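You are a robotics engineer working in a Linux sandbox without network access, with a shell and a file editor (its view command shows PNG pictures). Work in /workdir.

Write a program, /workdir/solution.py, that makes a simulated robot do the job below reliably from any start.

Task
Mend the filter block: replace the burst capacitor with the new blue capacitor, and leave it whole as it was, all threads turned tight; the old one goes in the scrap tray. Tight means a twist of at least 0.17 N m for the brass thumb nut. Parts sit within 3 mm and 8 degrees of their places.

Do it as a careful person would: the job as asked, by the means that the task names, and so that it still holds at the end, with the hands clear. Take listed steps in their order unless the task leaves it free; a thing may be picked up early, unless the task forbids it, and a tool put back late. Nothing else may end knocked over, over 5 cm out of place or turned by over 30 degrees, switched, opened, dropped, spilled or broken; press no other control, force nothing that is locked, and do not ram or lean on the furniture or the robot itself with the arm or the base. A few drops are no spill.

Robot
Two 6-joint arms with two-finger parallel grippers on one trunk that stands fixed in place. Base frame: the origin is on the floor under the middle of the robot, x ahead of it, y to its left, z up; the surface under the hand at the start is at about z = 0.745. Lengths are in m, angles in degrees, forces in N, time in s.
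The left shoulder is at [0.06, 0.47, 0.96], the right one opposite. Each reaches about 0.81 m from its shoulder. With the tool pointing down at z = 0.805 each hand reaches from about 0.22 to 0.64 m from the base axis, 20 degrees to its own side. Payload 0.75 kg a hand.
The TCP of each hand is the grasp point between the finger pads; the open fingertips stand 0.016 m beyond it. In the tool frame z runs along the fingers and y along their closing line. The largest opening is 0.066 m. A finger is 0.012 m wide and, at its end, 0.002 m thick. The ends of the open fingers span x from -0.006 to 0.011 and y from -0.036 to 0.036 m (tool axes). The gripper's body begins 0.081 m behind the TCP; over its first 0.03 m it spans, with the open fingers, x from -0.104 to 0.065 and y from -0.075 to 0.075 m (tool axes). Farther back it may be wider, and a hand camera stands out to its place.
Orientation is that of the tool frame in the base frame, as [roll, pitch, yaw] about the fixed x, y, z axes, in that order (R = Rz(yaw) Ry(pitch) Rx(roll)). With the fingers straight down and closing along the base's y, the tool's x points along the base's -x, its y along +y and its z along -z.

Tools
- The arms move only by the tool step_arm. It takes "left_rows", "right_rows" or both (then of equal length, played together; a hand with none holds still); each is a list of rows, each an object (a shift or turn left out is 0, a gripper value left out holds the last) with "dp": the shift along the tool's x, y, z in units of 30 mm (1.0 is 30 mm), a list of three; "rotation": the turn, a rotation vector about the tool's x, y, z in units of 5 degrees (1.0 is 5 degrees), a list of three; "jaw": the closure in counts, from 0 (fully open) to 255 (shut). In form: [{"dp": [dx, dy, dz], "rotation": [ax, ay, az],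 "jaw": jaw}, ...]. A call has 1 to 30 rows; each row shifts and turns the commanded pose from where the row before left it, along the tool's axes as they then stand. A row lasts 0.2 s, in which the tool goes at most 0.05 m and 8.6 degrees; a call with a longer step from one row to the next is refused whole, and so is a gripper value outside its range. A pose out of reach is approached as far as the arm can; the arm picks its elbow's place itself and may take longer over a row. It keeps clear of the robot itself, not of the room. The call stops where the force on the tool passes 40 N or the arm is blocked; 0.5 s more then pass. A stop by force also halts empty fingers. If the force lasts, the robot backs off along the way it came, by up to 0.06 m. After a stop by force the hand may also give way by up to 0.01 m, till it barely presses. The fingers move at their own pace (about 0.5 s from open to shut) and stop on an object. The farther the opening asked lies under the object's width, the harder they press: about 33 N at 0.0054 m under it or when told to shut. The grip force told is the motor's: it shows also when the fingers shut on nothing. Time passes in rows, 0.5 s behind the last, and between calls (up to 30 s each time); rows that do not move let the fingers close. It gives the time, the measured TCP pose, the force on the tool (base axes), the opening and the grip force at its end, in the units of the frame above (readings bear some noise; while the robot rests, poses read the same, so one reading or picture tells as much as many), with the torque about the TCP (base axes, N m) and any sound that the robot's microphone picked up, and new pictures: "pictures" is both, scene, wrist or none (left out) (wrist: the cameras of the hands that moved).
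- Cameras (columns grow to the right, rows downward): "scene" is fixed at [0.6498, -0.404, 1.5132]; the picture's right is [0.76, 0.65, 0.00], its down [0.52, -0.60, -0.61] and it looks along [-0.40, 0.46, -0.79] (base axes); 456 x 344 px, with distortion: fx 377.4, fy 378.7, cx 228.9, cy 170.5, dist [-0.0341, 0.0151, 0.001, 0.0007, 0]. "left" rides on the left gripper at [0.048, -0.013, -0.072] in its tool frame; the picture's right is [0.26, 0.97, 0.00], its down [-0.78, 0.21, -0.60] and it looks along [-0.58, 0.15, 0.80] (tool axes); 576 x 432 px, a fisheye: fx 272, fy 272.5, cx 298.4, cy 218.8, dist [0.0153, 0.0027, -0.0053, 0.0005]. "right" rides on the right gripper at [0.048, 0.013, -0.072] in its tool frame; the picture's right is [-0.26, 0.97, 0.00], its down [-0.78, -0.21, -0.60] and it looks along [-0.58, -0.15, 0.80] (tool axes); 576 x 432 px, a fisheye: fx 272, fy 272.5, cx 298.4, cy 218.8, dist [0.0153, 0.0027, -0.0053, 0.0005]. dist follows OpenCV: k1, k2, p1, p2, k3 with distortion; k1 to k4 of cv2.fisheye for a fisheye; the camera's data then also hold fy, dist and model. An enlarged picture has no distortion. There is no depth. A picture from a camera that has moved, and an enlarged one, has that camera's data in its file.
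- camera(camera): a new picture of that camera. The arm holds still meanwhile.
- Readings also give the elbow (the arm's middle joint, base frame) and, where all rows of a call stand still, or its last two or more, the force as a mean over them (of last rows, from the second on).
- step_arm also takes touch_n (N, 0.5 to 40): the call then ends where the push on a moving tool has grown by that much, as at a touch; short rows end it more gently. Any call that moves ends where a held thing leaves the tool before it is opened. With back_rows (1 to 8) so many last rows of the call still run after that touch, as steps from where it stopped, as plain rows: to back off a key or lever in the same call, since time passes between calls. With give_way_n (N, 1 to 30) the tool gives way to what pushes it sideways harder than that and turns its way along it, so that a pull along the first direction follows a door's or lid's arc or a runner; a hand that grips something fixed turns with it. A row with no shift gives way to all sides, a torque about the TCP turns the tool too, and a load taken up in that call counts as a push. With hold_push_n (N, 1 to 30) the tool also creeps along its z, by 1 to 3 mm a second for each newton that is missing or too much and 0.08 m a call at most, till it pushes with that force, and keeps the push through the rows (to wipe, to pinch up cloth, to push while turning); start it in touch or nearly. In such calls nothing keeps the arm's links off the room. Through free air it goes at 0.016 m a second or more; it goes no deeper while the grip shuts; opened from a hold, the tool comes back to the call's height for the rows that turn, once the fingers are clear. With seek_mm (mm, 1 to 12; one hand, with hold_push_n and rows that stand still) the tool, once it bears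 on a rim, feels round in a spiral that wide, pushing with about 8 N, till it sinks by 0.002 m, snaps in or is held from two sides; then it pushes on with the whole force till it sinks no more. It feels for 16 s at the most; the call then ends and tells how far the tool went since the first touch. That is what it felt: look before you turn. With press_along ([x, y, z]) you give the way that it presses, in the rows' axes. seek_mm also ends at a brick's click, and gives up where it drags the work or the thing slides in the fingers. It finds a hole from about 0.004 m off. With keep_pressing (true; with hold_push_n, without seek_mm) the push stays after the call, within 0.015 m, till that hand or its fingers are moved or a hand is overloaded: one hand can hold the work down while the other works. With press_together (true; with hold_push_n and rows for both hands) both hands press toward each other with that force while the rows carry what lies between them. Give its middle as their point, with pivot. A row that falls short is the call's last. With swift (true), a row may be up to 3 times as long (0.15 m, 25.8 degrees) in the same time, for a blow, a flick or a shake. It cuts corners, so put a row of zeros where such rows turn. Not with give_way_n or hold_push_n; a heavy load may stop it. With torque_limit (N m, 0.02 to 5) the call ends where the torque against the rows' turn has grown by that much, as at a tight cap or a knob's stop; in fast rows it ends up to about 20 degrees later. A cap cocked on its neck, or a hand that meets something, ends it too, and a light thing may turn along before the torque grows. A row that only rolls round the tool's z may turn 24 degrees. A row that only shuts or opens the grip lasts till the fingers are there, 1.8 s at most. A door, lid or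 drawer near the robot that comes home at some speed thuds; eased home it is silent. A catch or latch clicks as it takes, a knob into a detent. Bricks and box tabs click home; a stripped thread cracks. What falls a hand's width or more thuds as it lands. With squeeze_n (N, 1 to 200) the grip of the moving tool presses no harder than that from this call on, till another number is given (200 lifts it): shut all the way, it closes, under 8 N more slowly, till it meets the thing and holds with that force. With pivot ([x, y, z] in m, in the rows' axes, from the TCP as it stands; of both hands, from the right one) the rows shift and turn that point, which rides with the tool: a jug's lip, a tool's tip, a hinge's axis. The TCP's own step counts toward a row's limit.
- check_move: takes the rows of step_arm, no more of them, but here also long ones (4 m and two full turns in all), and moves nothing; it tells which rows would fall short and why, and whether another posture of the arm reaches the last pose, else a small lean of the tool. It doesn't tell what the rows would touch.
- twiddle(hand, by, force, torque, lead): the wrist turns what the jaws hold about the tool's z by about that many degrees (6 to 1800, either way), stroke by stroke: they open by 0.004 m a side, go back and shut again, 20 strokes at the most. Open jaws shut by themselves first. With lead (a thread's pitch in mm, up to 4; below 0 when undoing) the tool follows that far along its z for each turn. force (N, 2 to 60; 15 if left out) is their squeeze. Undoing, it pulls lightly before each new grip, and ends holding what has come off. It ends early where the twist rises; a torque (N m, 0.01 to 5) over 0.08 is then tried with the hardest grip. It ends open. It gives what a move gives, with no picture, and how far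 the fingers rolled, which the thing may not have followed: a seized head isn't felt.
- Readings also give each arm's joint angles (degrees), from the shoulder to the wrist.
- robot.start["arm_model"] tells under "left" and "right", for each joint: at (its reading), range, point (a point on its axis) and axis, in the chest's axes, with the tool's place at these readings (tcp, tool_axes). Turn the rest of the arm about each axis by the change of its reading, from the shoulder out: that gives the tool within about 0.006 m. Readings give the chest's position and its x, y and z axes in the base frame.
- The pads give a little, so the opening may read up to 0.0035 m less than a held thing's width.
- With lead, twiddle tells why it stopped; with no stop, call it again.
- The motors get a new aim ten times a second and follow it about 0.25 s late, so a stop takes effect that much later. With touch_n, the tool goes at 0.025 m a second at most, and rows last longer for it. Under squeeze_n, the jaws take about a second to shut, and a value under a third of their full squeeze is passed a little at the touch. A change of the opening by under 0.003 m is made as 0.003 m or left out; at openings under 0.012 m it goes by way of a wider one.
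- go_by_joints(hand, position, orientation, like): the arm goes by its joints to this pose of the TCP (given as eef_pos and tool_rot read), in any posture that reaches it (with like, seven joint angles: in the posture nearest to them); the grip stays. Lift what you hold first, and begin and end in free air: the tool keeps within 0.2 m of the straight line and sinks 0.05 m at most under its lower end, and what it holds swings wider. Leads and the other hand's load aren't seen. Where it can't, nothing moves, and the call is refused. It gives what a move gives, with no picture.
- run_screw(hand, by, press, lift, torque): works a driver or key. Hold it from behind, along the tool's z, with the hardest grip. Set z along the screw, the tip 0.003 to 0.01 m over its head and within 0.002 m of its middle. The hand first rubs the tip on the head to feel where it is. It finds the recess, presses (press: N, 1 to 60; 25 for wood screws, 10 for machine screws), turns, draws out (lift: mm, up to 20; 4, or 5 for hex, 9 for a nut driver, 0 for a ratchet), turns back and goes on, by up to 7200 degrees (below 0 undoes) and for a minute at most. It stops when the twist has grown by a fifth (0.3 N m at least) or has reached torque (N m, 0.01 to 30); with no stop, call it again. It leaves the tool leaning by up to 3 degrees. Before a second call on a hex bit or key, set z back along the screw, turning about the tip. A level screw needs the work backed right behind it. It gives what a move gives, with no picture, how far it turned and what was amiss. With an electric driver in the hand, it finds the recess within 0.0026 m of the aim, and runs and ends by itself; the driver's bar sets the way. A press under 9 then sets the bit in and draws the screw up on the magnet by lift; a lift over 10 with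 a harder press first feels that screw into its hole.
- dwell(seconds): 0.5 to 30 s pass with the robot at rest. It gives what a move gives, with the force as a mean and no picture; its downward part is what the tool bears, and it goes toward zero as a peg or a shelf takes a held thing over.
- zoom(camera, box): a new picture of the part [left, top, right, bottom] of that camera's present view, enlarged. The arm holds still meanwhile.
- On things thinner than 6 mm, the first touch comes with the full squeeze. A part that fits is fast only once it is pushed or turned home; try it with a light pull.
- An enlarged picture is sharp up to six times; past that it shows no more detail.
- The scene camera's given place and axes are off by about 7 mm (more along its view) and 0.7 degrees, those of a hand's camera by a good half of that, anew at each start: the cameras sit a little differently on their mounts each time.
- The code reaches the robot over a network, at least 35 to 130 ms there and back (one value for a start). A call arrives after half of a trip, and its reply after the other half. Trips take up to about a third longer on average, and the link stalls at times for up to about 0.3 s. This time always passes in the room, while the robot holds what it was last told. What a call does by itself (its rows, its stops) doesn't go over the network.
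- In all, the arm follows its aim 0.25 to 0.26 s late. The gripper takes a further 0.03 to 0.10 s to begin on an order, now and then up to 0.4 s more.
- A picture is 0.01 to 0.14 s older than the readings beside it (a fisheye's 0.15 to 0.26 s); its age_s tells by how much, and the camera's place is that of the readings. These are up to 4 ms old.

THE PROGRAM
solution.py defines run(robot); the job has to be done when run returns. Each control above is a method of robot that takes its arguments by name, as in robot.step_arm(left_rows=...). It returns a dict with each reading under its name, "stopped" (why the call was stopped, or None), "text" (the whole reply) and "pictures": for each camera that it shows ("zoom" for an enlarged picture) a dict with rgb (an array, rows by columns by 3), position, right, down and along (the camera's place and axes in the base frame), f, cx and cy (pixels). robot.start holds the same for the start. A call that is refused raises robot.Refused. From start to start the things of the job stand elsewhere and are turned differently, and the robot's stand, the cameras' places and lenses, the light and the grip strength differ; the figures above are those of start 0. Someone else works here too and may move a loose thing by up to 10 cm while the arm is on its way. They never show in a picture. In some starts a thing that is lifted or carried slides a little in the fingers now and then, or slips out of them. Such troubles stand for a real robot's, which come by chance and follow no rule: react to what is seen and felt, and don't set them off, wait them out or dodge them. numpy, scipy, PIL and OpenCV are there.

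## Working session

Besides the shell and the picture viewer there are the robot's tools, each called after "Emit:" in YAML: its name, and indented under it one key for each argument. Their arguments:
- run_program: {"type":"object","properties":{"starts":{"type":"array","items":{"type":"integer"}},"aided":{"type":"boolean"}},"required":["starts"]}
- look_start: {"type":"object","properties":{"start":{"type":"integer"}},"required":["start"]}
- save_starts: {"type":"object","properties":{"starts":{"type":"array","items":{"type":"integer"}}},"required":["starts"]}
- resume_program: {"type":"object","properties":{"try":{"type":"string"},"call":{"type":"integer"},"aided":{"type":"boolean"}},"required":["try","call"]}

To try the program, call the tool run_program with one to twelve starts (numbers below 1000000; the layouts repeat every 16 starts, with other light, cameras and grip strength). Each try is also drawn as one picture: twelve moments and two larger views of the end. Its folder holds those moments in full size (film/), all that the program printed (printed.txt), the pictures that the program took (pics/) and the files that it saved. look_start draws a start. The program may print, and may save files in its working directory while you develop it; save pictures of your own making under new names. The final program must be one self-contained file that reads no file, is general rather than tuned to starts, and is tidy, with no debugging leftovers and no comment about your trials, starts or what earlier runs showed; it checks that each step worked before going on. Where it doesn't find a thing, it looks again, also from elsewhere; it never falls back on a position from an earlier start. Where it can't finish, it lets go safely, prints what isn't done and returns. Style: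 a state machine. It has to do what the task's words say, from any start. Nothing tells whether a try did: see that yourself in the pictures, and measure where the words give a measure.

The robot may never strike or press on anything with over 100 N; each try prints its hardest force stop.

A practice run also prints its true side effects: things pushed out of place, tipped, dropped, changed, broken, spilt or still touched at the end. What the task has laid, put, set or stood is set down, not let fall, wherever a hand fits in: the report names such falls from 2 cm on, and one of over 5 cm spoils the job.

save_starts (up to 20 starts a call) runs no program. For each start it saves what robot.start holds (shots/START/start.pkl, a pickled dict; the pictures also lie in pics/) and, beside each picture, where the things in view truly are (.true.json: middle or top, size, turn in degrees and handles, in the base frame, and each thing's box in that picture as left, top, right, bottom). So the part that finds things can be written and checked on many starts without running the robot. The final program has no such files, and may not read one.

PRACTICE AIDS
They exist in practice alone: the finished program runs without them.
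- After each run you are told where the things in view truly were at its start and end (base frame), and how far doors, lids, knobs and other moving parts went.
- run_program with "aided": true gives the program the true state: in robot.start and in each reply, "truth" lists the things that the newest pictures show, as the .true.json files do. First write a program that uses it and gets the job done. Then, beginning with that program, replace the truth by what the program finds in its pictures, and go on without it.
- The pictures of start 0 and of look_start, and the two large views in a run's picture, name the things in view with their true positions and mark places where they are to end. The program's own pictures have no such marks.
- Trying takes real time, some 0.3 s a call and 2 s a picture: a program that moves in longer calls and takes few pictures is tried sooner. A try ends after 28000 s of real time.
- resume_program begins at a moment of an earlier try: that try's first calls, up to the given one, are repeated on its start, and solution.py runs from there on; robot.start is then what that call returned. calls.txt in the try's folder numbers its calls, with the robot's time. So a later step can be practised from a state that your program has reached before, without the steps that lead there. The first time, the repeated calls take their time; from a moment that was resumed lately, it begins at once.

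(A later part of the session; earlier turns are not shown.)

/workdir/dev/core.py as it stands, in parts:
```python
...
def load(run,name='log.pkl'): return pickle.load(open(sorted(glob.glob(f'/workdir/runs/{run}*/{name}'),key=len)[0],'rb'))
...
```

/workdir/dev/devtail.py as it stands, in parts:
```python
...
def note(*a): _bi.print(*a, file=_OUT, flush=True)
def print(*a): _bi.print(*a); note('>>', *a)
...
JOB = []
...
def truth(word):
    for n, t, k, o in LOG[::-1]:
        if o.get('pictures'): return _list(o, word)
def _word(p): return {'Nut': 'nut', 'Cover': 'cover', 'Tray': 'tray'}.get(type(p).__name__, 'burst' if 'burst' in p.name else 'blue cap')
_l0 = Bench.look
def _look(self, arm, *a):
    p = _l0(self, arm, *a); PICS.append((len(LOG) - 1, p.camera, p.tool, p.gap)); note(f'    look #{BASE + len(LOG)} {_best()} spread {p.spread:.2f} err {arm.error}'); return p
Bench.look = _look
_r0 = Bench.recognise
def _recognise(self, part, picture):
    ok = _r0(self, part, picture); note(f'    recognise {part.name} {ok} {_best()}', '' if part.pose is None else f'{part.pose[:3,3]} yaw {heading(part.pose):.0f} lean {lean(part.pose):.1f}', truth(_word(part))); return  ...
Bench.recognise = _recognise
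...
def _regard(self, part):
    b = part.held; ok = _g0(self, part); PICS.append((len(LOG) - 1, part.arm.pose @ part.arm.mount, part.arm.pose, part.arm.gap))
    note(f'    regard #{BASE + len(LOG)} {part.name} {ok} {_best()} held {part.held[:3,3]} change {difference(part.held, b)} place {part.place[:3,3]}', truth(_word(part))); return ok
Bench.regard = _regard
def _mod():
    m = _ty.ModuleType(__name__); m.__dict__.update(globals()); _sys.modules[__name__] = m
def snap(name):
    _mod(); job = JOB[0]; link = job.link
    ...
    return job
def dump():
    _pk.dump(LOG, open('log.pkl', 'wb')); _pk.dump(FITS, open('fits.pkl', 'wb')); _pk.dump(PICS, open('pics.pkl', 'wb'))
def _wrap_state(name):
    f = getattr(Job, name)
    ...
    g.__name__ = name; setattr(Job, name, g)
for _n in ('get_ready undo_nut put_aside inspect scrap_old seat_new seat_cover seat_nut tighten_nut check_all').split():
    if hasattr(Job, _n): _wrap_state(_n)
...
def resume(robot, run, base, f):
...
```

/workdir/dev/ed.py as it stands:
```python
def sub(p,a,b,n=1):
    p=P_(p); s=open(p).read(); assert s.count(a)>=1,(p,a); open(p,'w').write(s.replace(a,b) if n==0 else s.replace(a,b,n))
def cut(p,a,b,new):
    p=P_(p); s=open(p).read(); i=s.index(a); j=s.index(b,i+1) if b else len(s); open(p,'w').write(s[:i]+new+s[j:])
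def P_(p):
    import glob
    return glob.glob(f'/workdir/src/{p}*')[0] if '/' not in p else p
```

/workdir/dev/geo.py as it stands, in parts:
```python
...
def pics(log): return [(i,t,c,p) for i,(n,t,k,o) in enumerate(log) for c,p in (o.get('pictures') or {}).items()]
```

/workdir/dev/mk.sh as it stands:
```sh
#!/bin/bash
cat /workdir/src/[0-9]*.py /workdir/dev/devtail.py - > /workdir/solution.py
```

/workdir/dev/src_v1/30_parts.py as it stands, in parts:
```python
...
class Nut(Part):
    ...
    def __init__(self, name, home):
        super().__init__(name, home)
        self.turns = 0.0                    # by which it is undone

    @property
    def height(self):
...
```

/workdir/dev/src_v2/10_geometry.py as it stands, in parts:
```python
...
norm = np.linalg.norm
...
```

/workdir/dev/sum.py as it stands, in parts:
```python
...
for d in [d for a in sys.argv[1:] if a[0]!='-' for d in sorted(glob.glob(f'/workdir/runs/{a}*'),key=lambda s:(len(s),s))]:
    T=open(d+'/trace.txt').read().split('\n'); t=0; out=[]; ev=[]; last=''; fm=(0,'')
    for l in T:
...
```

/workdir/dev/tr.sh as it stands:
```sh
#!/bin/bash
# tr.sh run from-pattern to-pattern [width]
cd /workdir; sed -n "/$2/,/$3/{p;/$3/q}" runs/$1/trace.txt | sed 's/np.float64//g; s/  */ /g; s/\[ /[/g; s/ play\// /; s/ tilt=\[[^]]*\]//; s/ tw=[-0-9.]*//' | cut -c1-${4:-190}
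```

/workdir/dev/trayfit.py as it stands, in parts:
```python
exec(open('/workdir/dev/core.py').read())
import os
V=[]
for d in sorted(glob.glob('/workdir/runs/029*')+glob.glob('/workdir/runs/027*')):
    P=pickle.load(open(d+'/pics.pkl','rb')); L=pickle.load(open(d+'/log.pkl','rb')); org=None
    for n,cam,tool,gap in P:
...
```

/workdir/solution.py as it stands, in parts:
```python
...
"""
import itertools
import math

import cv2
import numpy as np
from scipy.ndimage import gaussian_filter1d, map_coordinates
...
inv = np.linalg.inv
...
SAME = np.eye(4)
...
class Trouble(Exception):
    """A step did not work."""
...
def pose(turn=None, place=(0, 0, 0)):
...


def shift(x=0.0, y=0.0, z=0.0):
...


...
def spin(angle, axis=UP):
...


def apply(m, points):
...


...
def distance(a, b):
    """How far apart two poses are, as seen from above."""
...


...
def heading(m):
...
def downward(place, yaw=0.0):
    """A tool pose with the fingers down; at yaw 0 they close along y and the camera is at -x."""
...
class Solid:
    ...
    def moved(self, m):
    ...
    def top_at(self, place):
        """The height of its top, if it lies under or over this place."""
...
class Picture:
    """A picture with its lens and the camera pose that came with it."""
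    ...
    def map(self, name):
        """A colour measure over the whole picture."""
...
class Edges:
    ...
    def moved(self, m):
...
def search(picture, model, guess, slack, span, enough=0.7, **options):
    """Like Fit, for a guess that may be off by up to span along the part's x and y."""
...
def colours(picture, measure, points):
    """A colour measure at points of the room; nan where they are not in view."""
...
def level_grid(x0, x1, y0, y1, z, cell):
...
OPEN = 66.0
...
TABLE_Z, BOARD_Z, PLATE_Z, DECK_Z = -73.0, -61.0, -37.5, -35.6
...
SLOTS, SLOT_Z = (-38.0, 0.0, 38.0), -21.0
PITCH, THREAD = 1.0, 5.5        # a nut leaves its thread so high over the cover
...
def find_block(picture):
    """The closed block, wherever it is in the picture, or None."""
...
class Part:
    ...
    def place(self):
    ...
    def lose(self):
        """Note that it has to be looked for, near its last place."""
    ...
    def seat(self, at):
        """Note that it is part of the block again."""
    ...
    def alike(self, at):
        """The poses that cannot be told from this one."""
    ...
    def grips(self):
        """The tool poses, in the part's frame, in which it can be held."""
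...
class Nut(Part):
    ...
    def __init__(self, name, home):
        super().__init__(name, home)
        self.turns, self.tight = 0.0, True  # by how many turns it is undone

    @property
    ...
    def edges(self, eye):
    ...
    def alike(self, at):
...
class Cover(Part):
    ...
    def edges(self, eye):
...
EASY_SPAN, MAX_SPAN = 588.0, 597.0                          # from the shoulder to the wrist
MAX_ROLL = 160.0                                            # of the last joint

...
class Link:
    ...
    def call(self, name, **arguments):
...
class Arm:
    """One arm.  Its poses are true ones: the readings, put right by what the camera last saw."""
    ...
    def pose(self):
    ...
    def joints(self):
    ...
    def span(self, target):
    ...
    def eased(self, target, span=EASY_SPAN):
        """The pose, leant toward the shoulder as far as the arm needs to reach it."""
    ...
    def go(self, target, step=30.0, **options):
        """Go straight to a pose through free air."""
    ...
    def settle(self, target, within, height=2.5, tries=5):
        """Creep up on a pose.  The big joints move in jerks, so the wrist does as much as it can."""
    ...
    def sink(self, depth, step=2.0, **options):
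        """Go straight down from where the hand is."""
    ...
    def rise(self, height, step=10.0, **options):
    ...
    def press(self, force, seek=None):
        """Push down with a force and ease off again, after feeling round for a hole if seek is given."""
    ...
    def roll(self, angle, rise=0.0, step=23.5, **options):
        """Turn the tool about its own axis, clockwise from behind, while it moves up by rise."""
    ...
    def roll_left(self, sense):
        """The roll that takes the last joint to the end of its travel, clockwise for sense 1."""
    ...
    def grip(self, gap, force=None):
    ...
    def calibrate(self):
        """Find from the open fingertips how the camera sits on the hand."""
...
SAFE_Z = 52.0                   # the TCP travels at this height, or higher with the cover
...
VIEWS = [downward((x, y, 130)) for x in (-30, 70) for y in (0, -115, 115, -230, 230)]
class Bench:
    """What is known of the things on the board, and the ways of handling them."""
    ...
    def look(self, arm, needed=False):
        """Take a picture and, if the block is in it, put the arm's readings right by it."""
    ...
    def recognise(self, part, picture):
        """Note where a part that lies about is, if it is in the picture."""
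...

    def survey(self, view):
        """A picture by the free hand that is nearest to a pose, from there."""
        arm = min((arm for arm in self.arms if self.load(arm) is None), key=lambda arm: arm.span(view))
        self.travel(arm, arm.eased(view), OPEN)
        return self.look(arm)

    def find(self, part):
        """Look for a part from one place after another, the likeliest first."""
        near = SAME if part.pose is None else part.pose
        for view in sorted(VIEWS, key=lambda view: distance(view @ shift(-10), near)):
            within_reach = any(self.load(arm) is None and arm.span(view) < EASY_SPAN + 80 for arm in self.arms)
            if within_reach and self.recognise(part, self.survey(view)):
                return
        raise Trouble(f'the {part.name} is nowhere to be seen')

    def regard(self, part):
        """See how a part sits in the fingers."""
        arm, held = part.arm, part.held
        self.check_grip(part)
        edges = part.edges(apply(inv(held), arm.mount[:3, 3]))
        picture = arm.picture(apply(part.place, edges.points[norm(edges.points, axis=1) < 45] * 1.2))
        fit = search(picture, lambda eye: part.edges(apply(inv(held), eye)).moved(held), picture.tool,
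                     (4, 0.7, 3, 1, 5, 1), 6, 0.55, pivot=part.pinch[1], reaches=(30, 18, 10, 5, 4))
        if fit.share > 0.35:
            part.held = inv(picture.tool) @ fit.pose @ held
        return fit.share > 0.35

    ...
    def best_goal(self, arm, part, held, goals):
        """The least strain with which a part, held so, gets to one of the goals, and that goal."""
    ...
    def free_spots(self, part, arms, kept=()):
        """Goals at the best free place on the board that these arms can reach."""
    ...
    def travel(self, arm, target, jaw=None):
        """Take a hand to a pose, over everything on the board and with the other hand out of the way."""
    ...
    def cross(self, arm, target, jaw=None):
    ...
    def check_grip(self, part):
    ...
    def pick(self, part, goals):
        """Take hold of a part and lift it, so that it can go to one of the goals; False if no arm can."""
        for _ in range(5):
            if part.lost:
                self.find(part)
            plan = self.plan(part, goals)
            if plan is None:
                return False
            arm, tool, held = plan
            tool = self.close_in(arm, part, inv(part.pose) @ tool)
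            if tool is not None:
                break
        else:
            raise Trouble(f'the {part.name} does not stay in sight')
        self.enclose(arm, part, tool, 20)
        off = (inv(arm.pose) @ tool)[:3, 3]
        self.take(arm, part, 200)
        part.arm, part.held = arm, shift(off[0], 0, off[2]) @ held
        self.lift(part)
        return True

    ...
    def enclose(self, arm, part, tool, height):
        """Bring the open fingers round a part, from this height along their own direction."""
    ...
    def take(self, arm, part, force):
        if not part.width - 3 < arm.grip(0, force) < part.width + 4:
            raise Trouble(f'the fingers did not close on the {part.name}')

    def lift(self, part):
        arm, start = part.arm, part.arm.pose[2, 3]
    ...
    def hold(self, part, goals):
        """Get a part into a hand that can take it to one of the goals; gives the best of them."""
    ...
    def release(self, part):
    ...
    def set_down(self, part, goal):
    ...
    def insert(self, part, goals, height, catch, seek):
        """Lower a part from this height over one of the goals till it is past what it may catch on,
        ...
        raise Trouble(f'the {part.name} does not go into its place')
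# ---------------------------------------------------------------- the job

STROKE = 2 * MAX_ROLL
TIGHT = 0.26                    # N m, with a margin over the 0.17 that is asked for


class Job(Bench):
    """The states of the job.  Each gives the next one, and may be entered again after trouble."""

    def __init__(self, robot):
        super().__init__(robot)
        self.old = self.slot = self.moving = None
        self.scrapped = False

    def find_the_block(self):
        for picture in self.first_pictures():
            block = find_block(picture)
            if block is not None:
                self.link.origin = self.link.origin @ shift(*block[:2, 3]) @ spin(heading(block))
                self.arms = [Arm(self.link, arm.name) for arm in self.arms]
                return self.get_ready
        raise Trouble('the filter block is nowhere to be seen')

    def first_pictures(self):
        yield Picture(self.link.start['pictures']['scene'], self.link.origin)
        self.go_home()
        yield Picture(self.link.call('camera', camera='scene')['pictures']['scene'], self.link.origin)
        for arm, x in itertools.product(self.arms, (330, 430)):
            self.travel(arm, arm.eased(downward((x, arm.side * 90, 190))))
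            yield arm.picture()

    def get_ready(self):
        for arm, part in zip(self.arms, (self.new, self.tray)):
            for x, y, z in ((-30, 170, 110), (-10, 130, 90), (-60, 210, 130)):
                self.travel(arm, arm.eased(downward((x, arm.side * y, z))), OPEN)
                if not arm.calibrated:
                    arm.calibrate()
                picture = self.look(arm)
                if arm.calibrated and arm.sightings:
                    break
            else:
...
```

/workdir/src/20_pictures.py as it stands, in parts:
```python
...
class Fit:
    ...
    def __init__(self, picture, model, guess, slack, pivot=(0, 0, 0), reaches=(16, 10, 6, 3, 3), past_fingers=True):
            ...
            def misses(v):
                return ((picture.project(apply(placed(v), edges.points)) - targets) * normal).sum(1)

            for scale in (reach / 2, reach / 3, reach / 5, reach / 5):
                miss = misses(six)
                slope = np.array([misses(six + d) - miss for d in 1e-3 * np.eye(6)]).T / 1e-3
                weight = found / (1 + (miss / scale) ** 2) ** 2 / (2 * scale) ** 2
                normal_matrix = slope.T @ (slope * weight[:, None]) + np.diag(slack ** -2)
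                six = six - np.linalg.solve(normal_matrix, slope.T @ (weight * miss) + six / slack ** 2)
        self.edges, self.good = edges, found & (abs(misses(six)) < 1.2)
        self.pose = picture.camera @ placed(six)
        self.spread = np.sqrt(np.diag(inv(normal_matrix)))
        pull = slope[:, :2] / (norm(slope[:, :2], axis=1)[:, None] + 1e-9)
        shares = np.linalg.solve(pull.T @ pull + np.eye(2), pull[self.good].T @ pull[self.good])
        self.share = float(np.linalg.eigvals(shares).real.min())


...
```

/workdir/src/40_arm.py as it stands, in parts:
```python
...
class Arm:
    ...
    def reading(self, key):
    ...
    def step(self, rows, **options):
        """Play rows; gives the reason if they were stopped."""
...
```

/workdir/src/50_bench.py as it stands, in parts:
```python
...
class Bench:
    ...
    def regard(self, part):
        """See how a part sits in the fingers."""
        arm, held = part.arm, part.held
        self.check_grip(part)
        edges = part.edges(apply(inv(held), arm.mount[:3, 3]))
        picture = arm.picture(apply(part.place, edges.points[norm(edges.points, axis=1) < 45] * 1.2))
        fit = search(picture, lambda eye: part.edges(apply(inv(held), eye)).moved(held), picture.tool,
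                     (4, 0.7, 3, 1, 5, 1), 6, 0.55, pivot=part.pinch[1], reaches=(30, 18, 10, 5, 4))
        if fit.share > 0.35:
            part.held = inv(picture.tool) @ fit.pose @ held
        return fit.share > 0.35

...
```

```bash
cd /workdir; python3 - <<'EOF'
exec(open('/workdir/dev/ed.py').read())
cut('50',"    def survey(self, view):","    def regard(",'''    def nearest(self, tool):
        return min(self.arms, key=lambda arm: arm.span(tool))

    def survey(self, view):
        """A picture by the hand that is nearest to a pose, from there."""
        arm = self.nearest(view)
        self.travel(arm, arm.eased(view), OPEN if self.load(arm) is None else None)
        return self.look(arm)

    def find(self, part):
        """Look for a part from one place after another, the likeliest first."""
        near = SAME if part.pose is None else part.pose
        for view in sorted(VIEWS, key=lambda view: distance(view @ shift(-10), near)):
            if self.nearest(view).span(view) < EASY_SPAN + 80 and self.recognise(part, self.survey(view)):
                return
        raise Trouble(f'the {part.name} is nowhere to be seen')

''')
sub('10',"import itertools\nimport math\n","import itertools\nimport math\nfrom collections import Counter\nfrom contextlib import suppress\n")
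sub('30',"""        self.turns, self.tight = 0.0, True  # by how many turns it is undone
""","""        self.turns = 0.0                    # by which it is undone
        self.tight, self.cocked = True, False
""")
open(P_('60'),'w').write('''# ---------------------------------------------------------------- the job

STROKE = 2 * MAX_ROLL
TIGHT, TIGHT_ENOUGH = 0.26, 0.21    # N m, over the 0.17 that is asked for; the second if the grip slips
TRIES = 6                           # for each state and part


class Job(Bench):
    """The states of the job.  Each gives the next one, and may be entered again after trouble."""

    def __init__(self, robot):
        super().__init__(robot)
        self.part = None                    # the one that is being worked on
        self.old = self.slot = self.interrupted = None
        self.scrapped = False

    def run(self):
        state, troubles = self.find_the_block, Counter()
        while state is not None:
            try:
                state = state()
            except (Trouble, ValueError) as trouble:
                print(f'{state.__name__}: {trouble}')
                troubles[state, self.part] += 1
                self.interrupted = self.interrupted if state == self.recover else state
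                state = self.recover if troubles[state, self.part] < TRIES else self.give_up

    # getting one's bearings

    def find_the_block(self):
        for picture in self.first_pictures():
            block = find_block(picture)
            if block is not None:
                self.link.origin = self.link.origin @ shift(*block[:2, 3]) @ spin(heading(block))
                self.arms = [Arm(self.link, arm.name) for arm in self.arms]
                return self.get_ready
        raise Trouble('the filter block is nowhere to be seen')

    def first_pictures(self):
        yield Picture(self.link.start['pictures']['scene'], self.link.origin)
        for arm in self.arms:
            self.cross(arm, arm.home)
        yield Picture(self.link.call('camera', camera='scene')['pictures']['scene'], self.link.origin)
        for arm, x in itertools.product(self.arms, (330, 430)):
            self.travel(arm, arm.eased(downward((x, arm.side * 90, 190))))
            yield arm.picture()

    def get_ready(self):
        """Set both hand cameras right, and see that the new capacitor and the tray are there."""
        for arm, part in zip(self.arms, (self.new, self.tray)):
            for x, y, z in ((-30, 170, 110), (-10, 130, 90), (-60, 210, 130)):
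                self.travel(arm, arm.eased(downward((x, arm.side * y, z))), OPEN)
                if not arm.calibrated:
                    arm.calibrate()
                picture = self.look(arm)
                if arm.calibrated and arm.sightings:
                    break
            else:
                raise Trouble(f'the {arm.name} camera cannot be set right')
            self.recognise(part, picture)
        for part in (self.tray, self.new):
            if part.lost:
                self.find(part)
        self.part = self.nuts[0]
        return self.undo_nut

    # working a nut on its stud

    def nut_grip(self, arm, nut, yaw):
        return arm.eased(nut.home @ shift(z=nut.height) @ spin(yaw) @ nut.grips()[0], MAX_SPAN)

    def reach_round(self, nut, sense):
        """Set the open fingers round the nut, wound back for a stroke in this sense; gives the arm."""
        arm = self.nearest(nut.home @ nut.grips()[0])
        for height in (30, 16):
            self.travel(arm, arm.eased(shift(z=height) @ self.nut_grip(arm, nut, 0), MAX_SPAN), nut.opening)
            self.look(arm, True)
        arm.roll(arm.roll_left(-sense))
        self.enclose(arm, nut, self.nut_grip(arm, nut, heading(arm.pose) - 180), 14)
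        return arm

    def regrip(self, arm, nut, sense, force):
        """Take a fresh hold of the nut, with the wrist wound back for a stroke in this sense."""
        if arm.gap < nut.opening - 5:
            arm.grip(nut.opening)
            arm.settle(self.nut_grip(arm, nut, heading(arm.pose) - 180), 2.0, 2.5, 2)
            if arm.roll(arm.roll_left(-sense), torque_limit=0.3):
                raise Trouble(f'the fingers met something beside the {nut.name}')
            arm.settle(self.nut_grip(arm, nut, heading(arm.pose) - 180), 1.3, 2.5, 2)
        self.take(arm, nut, force)

    def comes_off(self, arm, nut):
        """Pull lightly at the gripped nut, and keep it in the hand if its thread does not hold it."""
        start = arm.pose[2, 3]
        arm.rise(nut.lift, 2, touch_n=6)
        if arm.pose[2, 3] < start + 8:
            arm.go(arm.pose)
            return False
        nut.arm, nut.held, nut.seated, nut.cocked = arm, inv(nut.grips()[0]), False, False
        return True

    # opening the block

    def undo_nut(self):
        nut = self.part
        arm = self.reach_round(nut, -1)
        for _ in range(12):
            self.regrip(arm, nut, -1, FULL_GRIP)
            before = nut.height
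            nut.turns, nut.tight = nut.turns + STROKE / 360, False
            if arm.roll(-STROKE, nut.height - before):
                raise Trouble(f'the {nut.name} does not turn')
            if nut.turns * PITCH > THREAD + 0.5 and self.comes_off(arm, nut):
                return self.seat_nut if self.new.seated else self.put_aside
        raise Trouble(f'the {nut.name} does not come off')

    def put_aside(self):
        """Lay a nut or the cover on the board; the nuts keep off the places that suit the cover."""
        part = self.part
        kept = [solid.moved(spot) for arm in self.arms if part is not self.cover
                for spot in self.free_spots(self.cover, [arm]) for solid in self.cover.solids]
        spots = [spot for arm in ([part.arm] if part.arm else self.arms) for spot in self.free_spots(part, [arm], kept)]
        self.set_down(part, self.hold(part, spots))
        self.part = next((part for part in (*self.nuts, self.cover) if part.seated), None)
        if self.part is None:
            return self.inspect
        return self.put_aside if self.part is self.cover else self.undo_nut

    def inspect(self):
        """Tell the burst capacitor from the sound ones, and which way the red ends point."""
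        for x, z in ((15, 55), (30, 70), (0, 80)):
            picture = self.survey(downward((x, 0, z)))
            blues = [np.nanmedian(colours(picture, 'blue', level_grid(-12, 12, y - 6, y + 6, SLOT_Z + 10, 1)))
                     for y in SLOTS]
            reds = [[np.nanmedian(colours(picture, 'red', level_grid(x - 1, x + 1, y - 6, y + 6, SLOT_Z + 10, 1)))
                     for x in (-18, 18)] for y in SLOTS]
            order = np.argsort(blues)
            forward = [reds[k][1] - reds[k][0] for k in order[1:]]
            if picture.spread < 2 and blues[order[1]] - blues[order[0]] > 0.2 and forward[0] * forward[1] > 0.04:
                for part in self.fitted:
                    part.colour, part.pose = 'blue', part.home @ spin(180 * (forward[0] < 0))
                self.part = self.old = self.fitted[order[0]]
                self.old.name, self.old.colour, self.slot = 'burst capacitor', 'brown', self.old.pose
                return self.scrap_old
        raise Trouble('no burst capacitor can be made out')

    # the exchange

    def tray_goals(self):
        return [self.tray.pose @ shift(x, y, 11 + 19 * math.sin(math.radians(abs(tilt)))) @ spin(yaw) @ spin(tilt, Y)
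                for tilt in range(-30, 31, 10) for yaw in range(0, 360, 30)
                for x, y in ((0, 0), (-13, -23), (-13, 23), (13, -23), (13, 23))]

    def scrap_old(self):
        old, tray = self.old, self.tray
        for _ in range(3):
            goal, expected = self.hold(old, self.tray_goals()), tray.pose
            arm = old.arm
            self.travel(arm, arm.eased(shift(z=95) @ goal @ inv(old.held), MAX_SPAN))
            if not self.recognise(tray, self.look(arm)):
                self.find(tray)
            elif distance(tray.pose, expected) < 15:
                break
        self.set_down(old, self.hold(old, self.tray_goals()))
        return self.check_tray

    def check_tray(self):
        old, tray = self.old, self.tray
        picture = self.survey(downward(tray.pose[:3, 3] + (15, 0, 110)))
        if not self.recognise(tray, picture):
            self.find(tray)
            raise Trouble(f'the {tray.name} is not where it was')
        yellow = colours(picture, 'yellow', apply(tray.pose, level_grid(-38, 38, -48, 48, 11, 2)))
        if (yellow > np.nanmedian(yellow) + 0.08).sum() < 60:
            self.find(old)
            if tray.floor.top_at(apply(inv(tray.pose), old.pose[:3, 3])) < 0:
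                self.interrupted = None
                raise Trouble(f'the {old.name} is not in the {tray.name}')
        self.scrapped, self.part = True, self.new
        return self.seat_new

    def seat_new(self):
        new = self.new
        self.link.heard = ''
        goal = self.insert(new, new.alike(self.slot), 21, 11, 3)
        for force in (15, 24):
            if 'snap' not in self.link.heard:
                new.arm.press(force)
        if not (self.regard(new) or 'snap' in self.link.heard) or new.place[2, 3] > goal[2, 3] + 3.5:
            raise Trouble(f'the {new.name} does not snap into its clips')
        self.release(new)
        new.seat(self.slot)
        self.part = self.cover
        return self.seat_cover

    # closing the block

    def seat_cover(self):
        cover = self.cover
        self.insert(cover, [cover.home], 24, 3, 5)
        arm = cover.arm
        arm.press(4)
        self.release(cover)
        self.travel(arm, arm.eased(shift(z=35) @ arm.pose))
        if not self.recognise(cover, self.look(arm, True)) or max(distance(cover.pose, cover.home), cover.pose[2, 3]) > 3:
            raise Trouble(f'the {cover.name} does not sit on the block')
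        cover.seat(shift(*cover.pose[:2, 3]) @ spin(heading(cover.pose)))
        self.part = self.nuts[0]
        return self.seat_nut

    def seat_nut(self):
        nut = self.part
        self.insert(nut, nut.alike(nut.home @ shift(z=THREAD)), 13, 2.5, 3)
        self.release(nut)
        nut.seat(nut.home)
        nut.turns = THREAD / PITCH
        return self.tighten_nut

    def tighten_nut(self):
        """Run the nut down with a light grip that slips when it bears, then turn it tight with a hard one."""
        nut = self.part
        arm = self.reach_round(nut, 1)
        while True:
            self.regrip(arm, nut, 1, LIGHT_GRIP)
            start, drop = arm.joints[5], min(nut.height, PITCH * STROKE / 360)
            bears = arm.roll(STROKE, -drop, torque_limit=0.1)
            nut.turns -= abs(arm.joints[5] - start) / 360
            if bears or nut.turns < -1.5:
                self.regrip(arm, nut, 1, FULL_GRIP)
                if arm.roll(90, 0, 3, torque_limit=TIGHT if nut.turns > -2.5 else TIGHT_ENOUGH):
                    break
                nut.turns -= 90 / 360
                if nut.turns < -4.5:
                    nut.turns = THREAD / PITCH if self.comes_off(arm, nut) else 0.0
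                    raise Trouble(f'the {nut.name} does not get tight')
        if nut.turns > 1.5:
            nut.cocked = True
            raise Trouble(f'the {nut.name} binds before it is down')
        nut.tight = True
        arm.grip(nut.opening)
        arm.rise(30)
        self.part = next((nut for nut in self.nuts if not nut.tight), None)
        return self.finish if self.part is None else self.seat_nut

    # trouble and the end

    def back_off(self):
        """Note what has left the fingers, and get the hands up into free air."""
        self.link.call('dwell', seconds=1.0)
        for arm in self.arms:
            if self.load(arm) is not None:
                with suppress(Trouble):
                    self.check_grip(self.load(arm))
            if arm.pose[2, 3] < SAFE_Z - 5:
                if self.load(arm) is None and arm.gap > 8:
                    arm.grip(min(arm.gap + 10, OPEN))
                arm.rise(SAFE_Z - arm.pose[2, 3], 5)

    def recover(self):
        """Take the job up again where things now stand."""
        self.back_off()
        part, closing = self.part, self.new.seated
        if part in self.nuts:
            if part.lost:
                self.find(part)
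                if distance(part.pose, part.home) < 4:
                    part.seat(part.home)
            if part.seated:
                return self.tighten_nut if closing and not part.cocked else self.undo_nut
            return self.seat_nut if closing else self.put_aside
        if part is not None and part is self.old:
            return self.check_tray if part.lost else self.scrap_old
        return self.interrupted

    def give_up(self):
        """Lay down what is in the hands, and tell what is left to do."""
        with suppress(Trouble, ValueError):
            self.back_off()
        for part in self.parts:
            with suppress(Trouble, ValueError):
                if part.arm is not None:
                    self.set_down(part, self.best_goal(part.arm, part, part.held, self.free_spots(part, [part.arm]))[1])
            with suppress(Trouble, ValueError):
                if part.arm is not None:
                    part.arm.sink(part.place[2, 3] - TABLE_Z + 10, touch_n=7)
                    self.release(part)
        for done, task in ((self.scrapped, 'the burst capacitor is not in the scrap tray'),
                           (self.new.seated, 'the new capacitor is not in its clips'),
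                           (self.cover.seated, 'the cover is not on the block'),
                           *((nut.tight, f'the {nut.name} is not tight') for nut in self.nuts)):
            if not done:
                print(f'Not done: {task}')
        return self.finish

    def finish(self):
        for arm in self.arms:
            with suppress(Trouble, ValueError):
                self.cross(arm, arm.home)


def run(robot):
    Job(robot).run()
''')
cut('60',"        if not self.recognise(tray, picture):\n            self.find(tray)\n            raise","        self.scrapped, self.part",'''        if not self.recognise(tray, picture):
            picture = self.find(tray)
        yellow = colours(picture, 'yellow', apply(tray.pose, level_grid(-38, 38, -48, 48, 11, 2)))
        if (yellow > np.nanmedian(yellow) + 0.08).sum() < 60:
            self.find(old)
            if (abs(apply(inv(tray.pose), old.pose[:3, 3])) > (45, 55, 20)).any():
                raise Trouble(f'the {old.name} is not in the {tray.name}')
''')
cut('50',"    def find(self, part):","    def regard(",'''    def find(self, part):
        """Look for a part from one place after another, the likeliest first; gives the picture with it."""
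        near = SAME if part.pose is None else part.pose
        for view in sorted(VIEWS, key=lambda view: distance(view @ shift(-10), near)):
            if self.nearest(view).span(view) < EASY_SPAN + 80:
                picture = self.survey(view)
                if self.recognise(part, picture):
                    return picture
        raise Trouble(f'the {part.name} is nowhere to be seen')

''')
sub('50',"self.take(arm, part, 200)","self.take(arm, part, FULL_GRIP)")
sub('50',"""        if not part.width - 3 < arm.grip(0, force) < part.width + 4:
""","""        if not part.width - 3 < arm.grip(0, force) < part.width + 4:
            if part in self.nuts or not part.seated:
                part.lose()
""")
sub('40',"""MAX_ROLL = 160.0 ""","""LIGHT_GRIP, FULL_GRIP = 15, 200                             # N
MAX_ROLL = 160.0 """)
# dev tail
p='/workdir/dev/devtail.py'
sub(p,"'get_ready undo_nut put_aside inspect scrap_old seat_new seat_cover seat_nut tighten_nut check_all'","'get_ready undo_nut put_aside inspect scrap_old check_tray seat_new seat_cover seat_nut tighten_nut recover give_up finish'")
sub(p,"_l0 = Bench.look\n","""import io as _io
CASES = []
class _Slim(_pk.Pickler):
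    def persistent_id(s, o):
        if isinstance(o, np.ndarray) and o.size > 20000: return o.shape
        if JOB and o is JOB[0].link.robot: return 'robot'
def _case(kind, *args):
    _mod(); f = _io.BytesIO(); _Slim(f).dump((JOB[0], args)); CASES.append((kind, len(LOG), f.getvalue()))
_l0 = Bench.look
""")
sub(p,"    p = _l0(self, arm, *a);","    _case('look', arm, *a); p = _l0(self, arm, *a);")
sub(p,"    ok = _r0(self, part, picture);","    _case('recognise', part, picture.camera, picture.tool, picture.gap, picture.spread); ok = _r0(self, part, picture);")
sub(p,"    b = part.held; ok","    _case('regard', part); b = part.held; ok")
sub(p,"def dump():\n","def dump():\n    _pk.dump(CASES, open('cases.pkl', 'wb'))\n")
sub(p,"""def _mod():
    m = _ty""","""def _mod():
    if getattr(_sys.modules.get(__name__), 'Job', None) is Job: return
    m = _ty""")
EOF
dev/mk.sh </dev/null; python3 -m pyflakes solution.py 2>&1 | head; cat > dev/t20.py <<'EOF'
exec(open('/workdir/dev/core.py').read())
# old logs: burst capacitor held / in tray; held nut
import re
for d in sorted(glob.glob('/workdir/runs/030*'))+sorted(glob.glob('/workdir/runs/029*')):
    LOG=pickle.load(open(d+'/log.pkl','rb')); P={p[0]:p for p in pickle.load(open(d+'/pics.pkl','rb'))}; T=open(d+'/trace.txt').read()
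    out=[]
    for m in re.finditer(r'regard #(\d+) (\w+ nut) (\w+) share (\S+) of \d+ held \[(.*?)\]',T):
        n=int(m[1])-1; pic=Picture(LOG[n][3]['pictures']['zoom'],SAME); _,pic.camera,pic.tool,pic.gap=P[n]
        pic.camera=P[n][1].copy(); 
        z=Picture(LOG[n][3]['pictures']['zoom'],SAME); h=[k for k in LOG[n][2].values()][0]; w=Picture([l for l in LOG[:n][::-1] if h in l[3].get('pictures',{})][0][3]['pictures'][h],SAME)
        if LOG[n-1][0]!='camera': continue
        pic.camera=P[n][1]@inv(w.camera)@z.camera
        nut=Nut('n',SAME); nut.arm=1; held=shift(*map(float,m[5].split()))@downward((0,0,0))
        f=search(pic,lambda eye: nut.edges(apply(inv(held),eye)).moved(held),pic.tool,(4,0.7,3,1,5,1),6,0.55,pivot=nut.pinch[1],reaches=(30,18,10,5,4))
        out.append(f'{m[4]}>{f.share:.2f}({(inv(pic.tool)@f.pose@held)[2,3]-held[2,3]:+.1f})')
    print(d[14:],*out)
EOF
python3 dev/t20.py
```

```text
python3.13: No module named pyflakes
030_start0 0.41>0.45(-0.3) 0.53>0.62(+0.1) 0.44>0.47(-0.4) 0.55>0.47(+0.1) 0.59>0.52(+0.3) 0.51>0.51(-0.1) 0.48>0.49(-0.1) 0.48>0.49(-0.0)
030_start12 0.32>0.48(-1.6) 0.51>0.56(-0.2) 0.48>0.49(-0.2) 0.52>0.48(-0.1) 0.57>0.55(-0.0) 0.69>0.62(-0.0)
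030_start3 0.44>0.65(-0.1) 0.42>0.59(-0.1) 0.60>0.54(-0.1) 0.63>0.42(+0.1) 0.51>0.51(-0.0) 0.51>0.48(+0.1) 0.51>0.51(-0.0)
030_start9 0.41>0.42(-0.2) 0.44>0.50(-0.1) 0.58>0.52(-0.1) 0.58>0.48(-0.0) 0.54>0.53(+0.0) 0.58>0.52(+0.0)
029_start0 0.42>0.49(-0.2) 0.69>0.64(+0.2)
029_start1 0.41>0.48(-0.2) 0.46>0.57(-0.1)
029_start4 0.39>0.42(-0.4) 0.67>0.63(+0.1)
029_start7 0.26>0.51(-2.3) 0.47>0.55(+0.0)
```

```bash
cd /workdir; python3 - <<'EOF'
exec(open('/workdir/dev/ed.py').read())
sub('20',"""        self.edges, self.good = edges, found & (abs(misses(six)) < 1.2)
""","""        pixels_per_mm = picture.focal[0] / norm(apply(to_camera, edges.points), axis=1)
        self.edges, self.good = edges, found & (abs(misses(six)) < np.maximum(1.2, 0.25 * pixels_per_mm))
""")
sub('50',"reaches=(30, 18, 10, 5, 4)","reaches=(30, 18, 10, 6, 6)")
sub('/workdir/dev/t20.py',"(30,18,10,5,4)","(30,18,10,6,6)")
EOF
python3 dev/t20.py; sed -i "s/nut.arm=1;/nut.arm=None;/" dev/t20.py; python3 dev/t20.py | head -4
```

```text
030_start0 0.41>0.78(-0.3) 0.53>0.93(+0.0) 0.44>0.72(-0.4) 0.55>0.85(+0.1) 0.59>0.87(+0.3) 0.51>0.74(-0.1) 0.48>0.74(-0.1) 0.48>0.78(+0.0)
030_start12 0.32>0.68(-1.6) 0.51>0.76(-0.2) 0.48>0.74(-0.2) 0.52>0.76(-0.1) 0.57>0.64(-0.0) 0.69>0.77(-0.0)
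030_start3 0.44>0.77(-0.1) 0.42>0.71(-0.1) 0.60>0.83(-0.1) 0.63>0.85(+0.0) 0.51>0.82(+0.0) 0.51>0.78(+0.0) 0.51>0.77(+0.0)
030_start9 0.41>0.80(-0.2) 0.44>0.71(-0.1) 0.58>0.85(-0.1) 0.58>0.77(-0.0) 0.54>0.81(+0.0) 0.58>0.76(+0.0)
029_start0 0.42>0.82(-0.2) 0.69>0.95(+0.2)
029_start1 0.41>0.71(-0.1) 0.46>0.78(-0.1)
029_start4 0.39>0.75(-0.4) 0.67>0.85(+0.1)
029_start7 0.26>0.70(-2.2) 0.47>0.93(+0.0)
030_start0 0.41>0.45(+0.0) 0.53>0.68(+0.0) 0.44>0.64(-0.2) 0.55>0.74(+0.1) 0.59>0.81(-0.0) 0.51>0.74(-0.0) 0.48>0.74(-0.1) 0.48>0.82(+0.0)
030_start12 0.32>0.37(-1.5) 0.51>0.51(+0.1) 0.48>0.55(+0.1) 0.52>0.67(-0.1) 0.57>0.65(-0.0) 0.69>0.81(-0.0)
030_start3 0.44>0.45(+0.1) 0.42>0.39(+0.0) 0.60>0.72(-0.1) 0.63>0.75(+0.0) 0.51>0.77(-0.0) 0.51>0.77(+0.0) 0.51>0.78(+0.0)
030_start9 0.41>0.45(-0.0) 0.44>0.44(+0.1) 0.58>0.73(-0.0) 0.58>0.73(-0.0) 0.54>0.81(-0.0) 0.58>0.81(+0.0)
```

```bash
cd /workdir; python3 - <<'EOF'
exec(open('/workdir/dev/ed.py').read())
sub('50',"(4, 0.7, 3, 1, 5, 1), 6, 0.55,","(4, 0.7, 3, 1, 5, 1), 6, 0.65,")
sub('50',"fit.share > 0.35","fit.share > 0.42",0)
EOF
dev/mk.sh </dev/null; python3 -c "import ast;ast.parse(open('/workdir/solution.py').read())"
```

```text
(no output)
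```

Emit:
run_program:
  starts: [17,20]
  aided: true

```text
start 17: the program ran to its end; ended at 673 s after 376 calls; force stops 0; side effects: none; picture: runs/032_start17/film.png
truly, at the start (base frame, m): grey filter cover middle [0.475, 0.13, 0.8], turned -90.0 degrees; blue capacitor middle [0.514, 0.366, 0.768], turned -54.0 degrees; brass thumb nut middle [0.475, 0.194, 0.823], turned -90.0 degrees; brass thumb nut middle [0.475, 0.066, 0.823], turned -90.0 degrees; scrap tray top [0.498, -0.095, 0.761], turned -90.0 degrees; scrap tray middle [0.498, -0.095, 0.769], turned -90.0 degrees; filter block middle [0.503, 0.13, 0.793], turned -90.0 degrees; filter board middle [0.488, 0.13, 0.761], turned -90.0 degrees; speaker plug middle [0.628, -0.07, 0.752], turned -177.0 degrees; dummy load middle [0.708, 0.01, 0.781], turned -90.0 degrees; speaker lead middle [0.674, -0.215, 0.748]
truly, at the end (base frame, m): grey filter cover middle [0.474, 0.128, 0.8], turned -90.0 degrees; brass thumb nut middle [0.473, 0.193, 0.823], turned 107.0 degrees; brass thumb nut middle [0.474, 0.065, 0.823], turned 153.0 degrees; burst capacitor middle [0.477, -0.081, 0.772], turned -150.0 degrees; scrap tray top [0.498, -0.096, 0.761], turned -90.0 degrees; filter block middle [0.501, 0.129, 0.793], turned -90.0 degrees; filter board middle [0.487, 0.129, 0.761], turned -90.0 degrees; scrap tray middle [0.498, -0.096, 0.769], turned -90.0 degrees; spare rectifier valve middle [0.68, 0.46, 0.815], turned -90.0 degrees; valve rack middle [0.665, 0.4, 0.756], turned -90.0 degrees; spare preamp valve middle [0.685, 0.345, 0.798], turned -90.0 degrees
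truly, parts that move: test button slides from 0 (shut) to 2 (open) mm: -0 at the start, -0 to -0 on the way, -0 at the end; valve type knob turns from -50 (shut) to 100 (open) degrees: -0 at the start, -0 to -0 on the way, -0 at the end; bench outlet switch turns from -12 (shut) to 12 (open) degrees: -12 at the start, -12 to -12 on the way, -12 at the end

start 20: the program ran to its end; ended at 657 s after 358 calls; force stops 0; side effects: none; picture: runs/032_start20/film.png
truly, at the start (base frame, m): grey filter cover middle [0.425, -0.02, 0.8], turned -90.0 degrees; blue capacitor middle [0.411, 0.217, 0.768], turned 60.0 degrees; brass thumb nut middle [0.425, 0.044, 0.823], turned -90.0 degrees; brass thumb nut middle [0.425, -0.084, 0.823], turned -90.0 degrees; scrap tray top [0.448, -0.245, 0.761], turned -90.0 degrees; filter block middle [0.453, -0.02, 0.793], turned -90.0 degrees; filter board middle [0.438, -0.02, 0.761], turned -90.0 degrees; scrap tray middle [0.448, -0.245, 0.769], turned -90.0 degrees; spare preamp valve middle [0.635, 0.195, 0.798], turned -90.0 degrees; speaker plug middle [0.578, -0.22, 0.752], turned -177.0 degrees; valve rack middle [0.615, 0.25, 0.756], turned -90.0 degrees; spare rectifier valve middle [0.63, 0.31, 0.815], turned -90.0 degrees; dummy load middle [0.658, -0.14, 0.781], turned -90.0 degrees; spare power valve middle [0.63, 0.37, 0.817], turned -90.0 degrees
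truly, at the end (base frame, m): grey filter cover middle [0.425, -0.019, 0.8], turned -90.0 degrees; brass thumb nut middle [0.424, 0.044, 0.823], turned 127.0 degrees; brass thumb nut middle [0.424, -0.084, 0.823], turned 125.0 degrees; burst capacitor middle [0.424, -0.233, 0.772], turned -61.0 degrees; scrap tray top [0.448, -0.245, 0.761], turned -90.0 degrees; scrap tray middle [0.448, -0.245, 0.769], turned -90.0 degrees; spare power valve middle [0.63, 0.37, 0.817], turned -90.0 degrees; spare rectifier valve middle [0.63, 0.31, 0.815], turned -90.0 degrees; speaker plug middle [0.578, -0.22, 0.752], turned -177.0 degrees; glass fuse middle [0.587, 0.21, 0.779], turned -90.0 degrees; speaker lead middle [0.624, -0.365, 0.748]; valve rack middle [0.615, 0.25, 0.756], turned -90.0 degrees; blackened fuse middle [0.587, 0.165, 0.779], turned -90.0 degrees; spare preamp valve middle [0.635, 0.195, 0.798], turned -90.0 degrees; glass beaker middle [0.68, 0.455, 0.8], turned -90.0 degrees; filter block middle [0.452, -0.02, 0.793], turned -90.0 degrees
truly, parts that move: test button slides from 0 (shut) to 2 (open) mm: -0 at the start, -0 to -0 on the way, -0 at the end; valve type knob turns from -50 (shut) to 100 (open) degrees: -0 at the start, -0 to -0 on the way, -0 at the end; bench outlet switch turns from -12 (shut) to 12 (open) degrees: -12 at the start, -12 to -12 on the way, -12 at the end
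```

```bash
cd /workdir; python3 dev/sum.py 032
```

```text
032_start17 t=673 real 1187 cpu 34 gr0 un11 pa62 un71 pa120 pa129 i148 so151 ct170 sn174 sc201 sn228 tn252 sn302 tn324 f374
   seek@221(4s) seek@321(18s)
032_start20 t=657 real 1184 cpu 35 gr0 un8 pa50 un59 pa95 pa104 i123 so126 ct146 sn149 sc185 sn217 tn241 sn285 tn310 f356
   lost:capacitor seek@210(5s) seek@307(18s)
```

View /workdir/runs/032_start17/film.png

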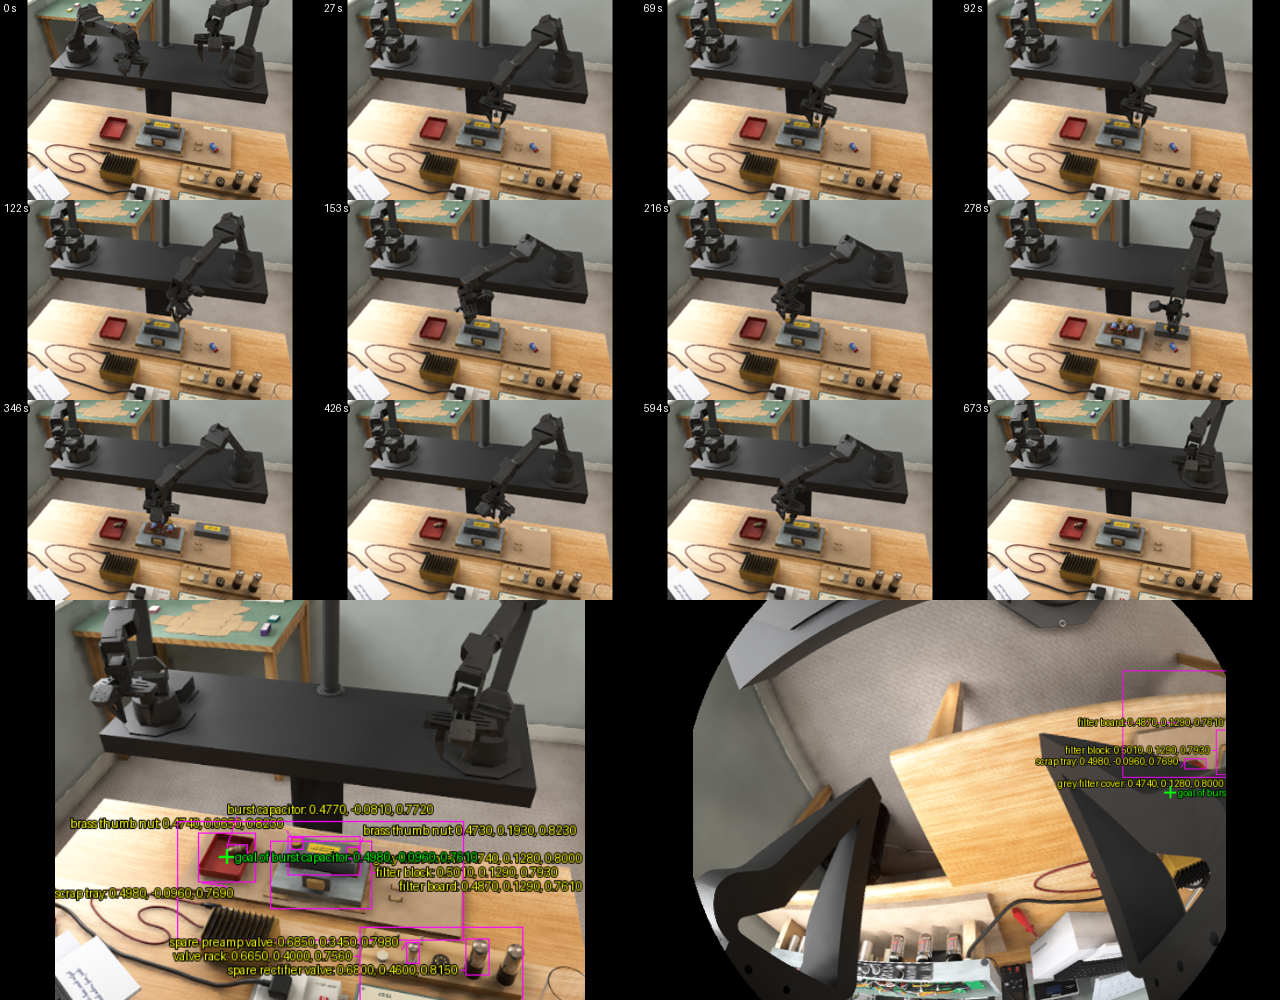

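```bash
cd /workdir; dev/tr.sh 032_start17 'look #317' '== tighten' 230; echo; dev/tr.sh 032_start20 'look #303' '== tighten' 230; grep -B2 "recognise.*False" runs/032_start20/trace.txt | cut -c1-200
```

```text
  #152 t=291 l play/cross n=4  p=[ -4.9 231.2   9.5] tilt=[-4.8  3.1] j=7 sp=471 F=[0.1, 0.0, 1.0] tw=0.03 gap=30.9  
    look #153 no fit spread inf err [ 13.11 -10.81   0.46  -1.83   0.29  -0.73]
    recognise new capacitor False share 0.40 of 25 [-14.02 236.9  -49.99] yaw 150 lean 0.1 <blue ca [44, 240, -50] 60.0 27>
```

```bash
cd /workdir; f(){ sed -n "/#$2 /,/== tighten/{p;/== tighten/q}" runs/$1/trace.txt | sed 's/np.float64//g; s/  */ /g; s/\[ /[/g; s/ play\// /; s/ tw=[-0-9.]*//; s/change \[[^]]*\]//' | cut -c1-210; }; f 032_start17 317; f 032_start20 303;  dev/tr.sh 032_start20 '== seat_new' '#162' 200 | grep -v "^ #"
```

```text
 #317 t=543 l line_up n=3 p=[-0.3 -64.3 36.1] tilt=[0.2 -0.2] j=11 sp=584 F=[4.1, -4.1, -1.0] gap=22.0 
 look #318 share 0.99 of 1 spread 0.20 err [12.09 8.81 0.5 0.69 -0.31 3.07]
 regard #319 right nut True share 0.76 of 1 held [0.21 0.1 17.45]  place [-0.33 -63.65 19.64] <brass t [0, 64, 5] 107.0 0> <brass t [-1, -64, 24] 172.0 0>
 #320 t=545 l insert n=20 touch=4 p=[-2. -62.7 32.2] tilt=[-0.2 0.3] j=11 sp=583 F=[0.5, -0.7, -0.2] gap=22.0 stopped in row 2 
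 #321 t=563 l press/insert n=2 hold_=6 seek_=3 p=[0.8 -64.5 24. ] tilt=[1. 0.8] j=13 sp=583 F=[11.2, 1.5, 8.7] gap=22.0 
 regard #322 right nut True share 0.72 of 1 held [0.47 0.08 16.86]  place [0.77 -64.01 7.14] <brass t [0, 63, 5] 107.0 0> <brass t [0, -65, 11] 173.0 0>
 #323 t=565 l grip/release n=1 p=[-6.6 -70. 22.3] tilt=[1. 1.1] j=13 sp=583 F=[5.0, 4.3, 2.7] gap=39.2 
 #324 t=566 l release n=4 p=[-18.8 -71.9 28.9] tilt=[-1.3 2.1] j=14 sp=584 F=[2.3, 4.7, -5.1] gap=38.8 
== tighten_nut at call 324
 #303 t=535 r line_up n=3 p=[1.1 -62.7 35.7] tilt=[0.5 -0.3] j=20 sp=540 F=[0.5, 0.3, 1.4] gap=22.1 
 look #304 share 0.90 of 1 spread 0.54 err [14.65 -10.42 -0.08 1.02 1.99 0.86]
 regard #305 right nut True share 0.75 of 1 held [1.86 0.08 17.06]  place [-0.38 -63.47 18.95] <brass t [0, 64, 5] 126.0 0> <brass t [0, -64, 24] 144.0 0>
 #306 t=538 r insert n=20 touch=4 p=[0.8 -62.7 26.3] tilt=[0.5 -0.7] j=20 sp=538 F=[-1.5, -2.0, -1.2] gap=22.1 stopped in row 10 
 #307 t=556 r press/insert n=2 hold_=6 seek_=3 p=[1. -62.6 23.1] tilt=[2.1 1.2] j=20 sp=530 F=[7.8, 8.8, 4.0] gap=22.1 
 regard #308 right nut True share 0.81 of 1 held [2.15 0.04 16.53]  place [-0.27 -63.35 6.51] <brass t [0, 64, 5] 127.0 0> <brass t [0, -64, 11] 142.0 0>
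 #309 t=558 r grip/release n=1 p=[0.9 -62.7 23.1] tilt=[2.1 1.1] j=20 sp=530 F=[-0.8, -0.2, -0.2] gap=38.1 
 #310 t=559 r release n=4 p=[-5.9 -69. 38.3] tilt=[0.3 -0.4] j=20 sp=531 F=[0.9, 0.2, -2.4] gap=38.1 
== tighten_nut at call 310
== seat_new at call 149
 look #153 no fit spread inf err [13.11 -10.81 0.46 -1.83 0.29 -0.73]
 recognise new capacitor False share 0.40 of 25 [-14.02 236.9 -49.99] yaw 150 lean 0.1 <blue ca [44, 240, -50] 60.0 27>
 look #156 share 0.90 of 1 spread 1.27 err [13.67 -9.62 1.12 -1.93 0.21 -0.8 ]
 recognise new capacitor True share 0.71 of 26 [44.07 241.21 -49.65] yaw 149 lean 0.2 <blue ca [44, 240, -50] 60.0 27>
 look #159 share 0.70 of 5 spread 2.70 err [14.02 -9.97 0.16 -1.83 0.24 -0.39]
 recognise new capacitor True share 0.86 of 1 [43.75 240.41 -50.33] yaw 150 lean 0.4 <blue ca [44, 240, -50] 60.0 27>
 look #161 no fit spread inf err [14.02 -9.97 0.16 -1.83 0.24 -0.39]
 recognise new capacitor True share 0.76 of 1 [43.18 240.15 -50.04] yaw 149 lean 0.2 <blue ca [44, 240, -50] 60.0 27>
```

```bash
cd /workdir; dev/mk.sh <<'EOF'
def exp(J):
    arm = J.arms[0]; arm.lead = np.zeros(6)
    still = [{'dp':[0,0,0]}]
    J.link.call('dwell', seconds=0.5); note('before', arm.pose[:3,3], arm.reading('ft_force'))
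    o = J.link.call('step_arm', left_rows=still*10, give_way_n=1); note(o['text'][:300])
    o = J.link.call('step_arm', left_rows=still*10, give_way_n=1, hold_push_n=1); note(o['text'][:300])
    arm.grip(38)
    arm.step(still*3)
def run(robot): resume(robot, '032_start17', 324, exp)
EOF
python3 - <<'EOF'
import pickle
L=pickle.load(open('/workdir/runs/032_start17/log.pkl','rb'))
for i in (220,320): print([l for l in L[i][3]['text'].split('\n') if not l.startswith(('left_','right_','chest'))])
EOF
```

```text
['time: 389.7', "left joints allow a turn about the tool's z of: [120.0, -230.0]", 'the left tool went since the first touch: [0.0003, 0.0001, -0.0139]', 'stopped in row 2 (left hand): it sank and bears again, or is held from two sides; the commanded pose is now the measured one']
['time: 563.3', "left joints allow a turn about the tool's z of: [190.0, -160.0]", 'the left tool went since the first touch: [0.0, -0.0006, -0.0007]']
```

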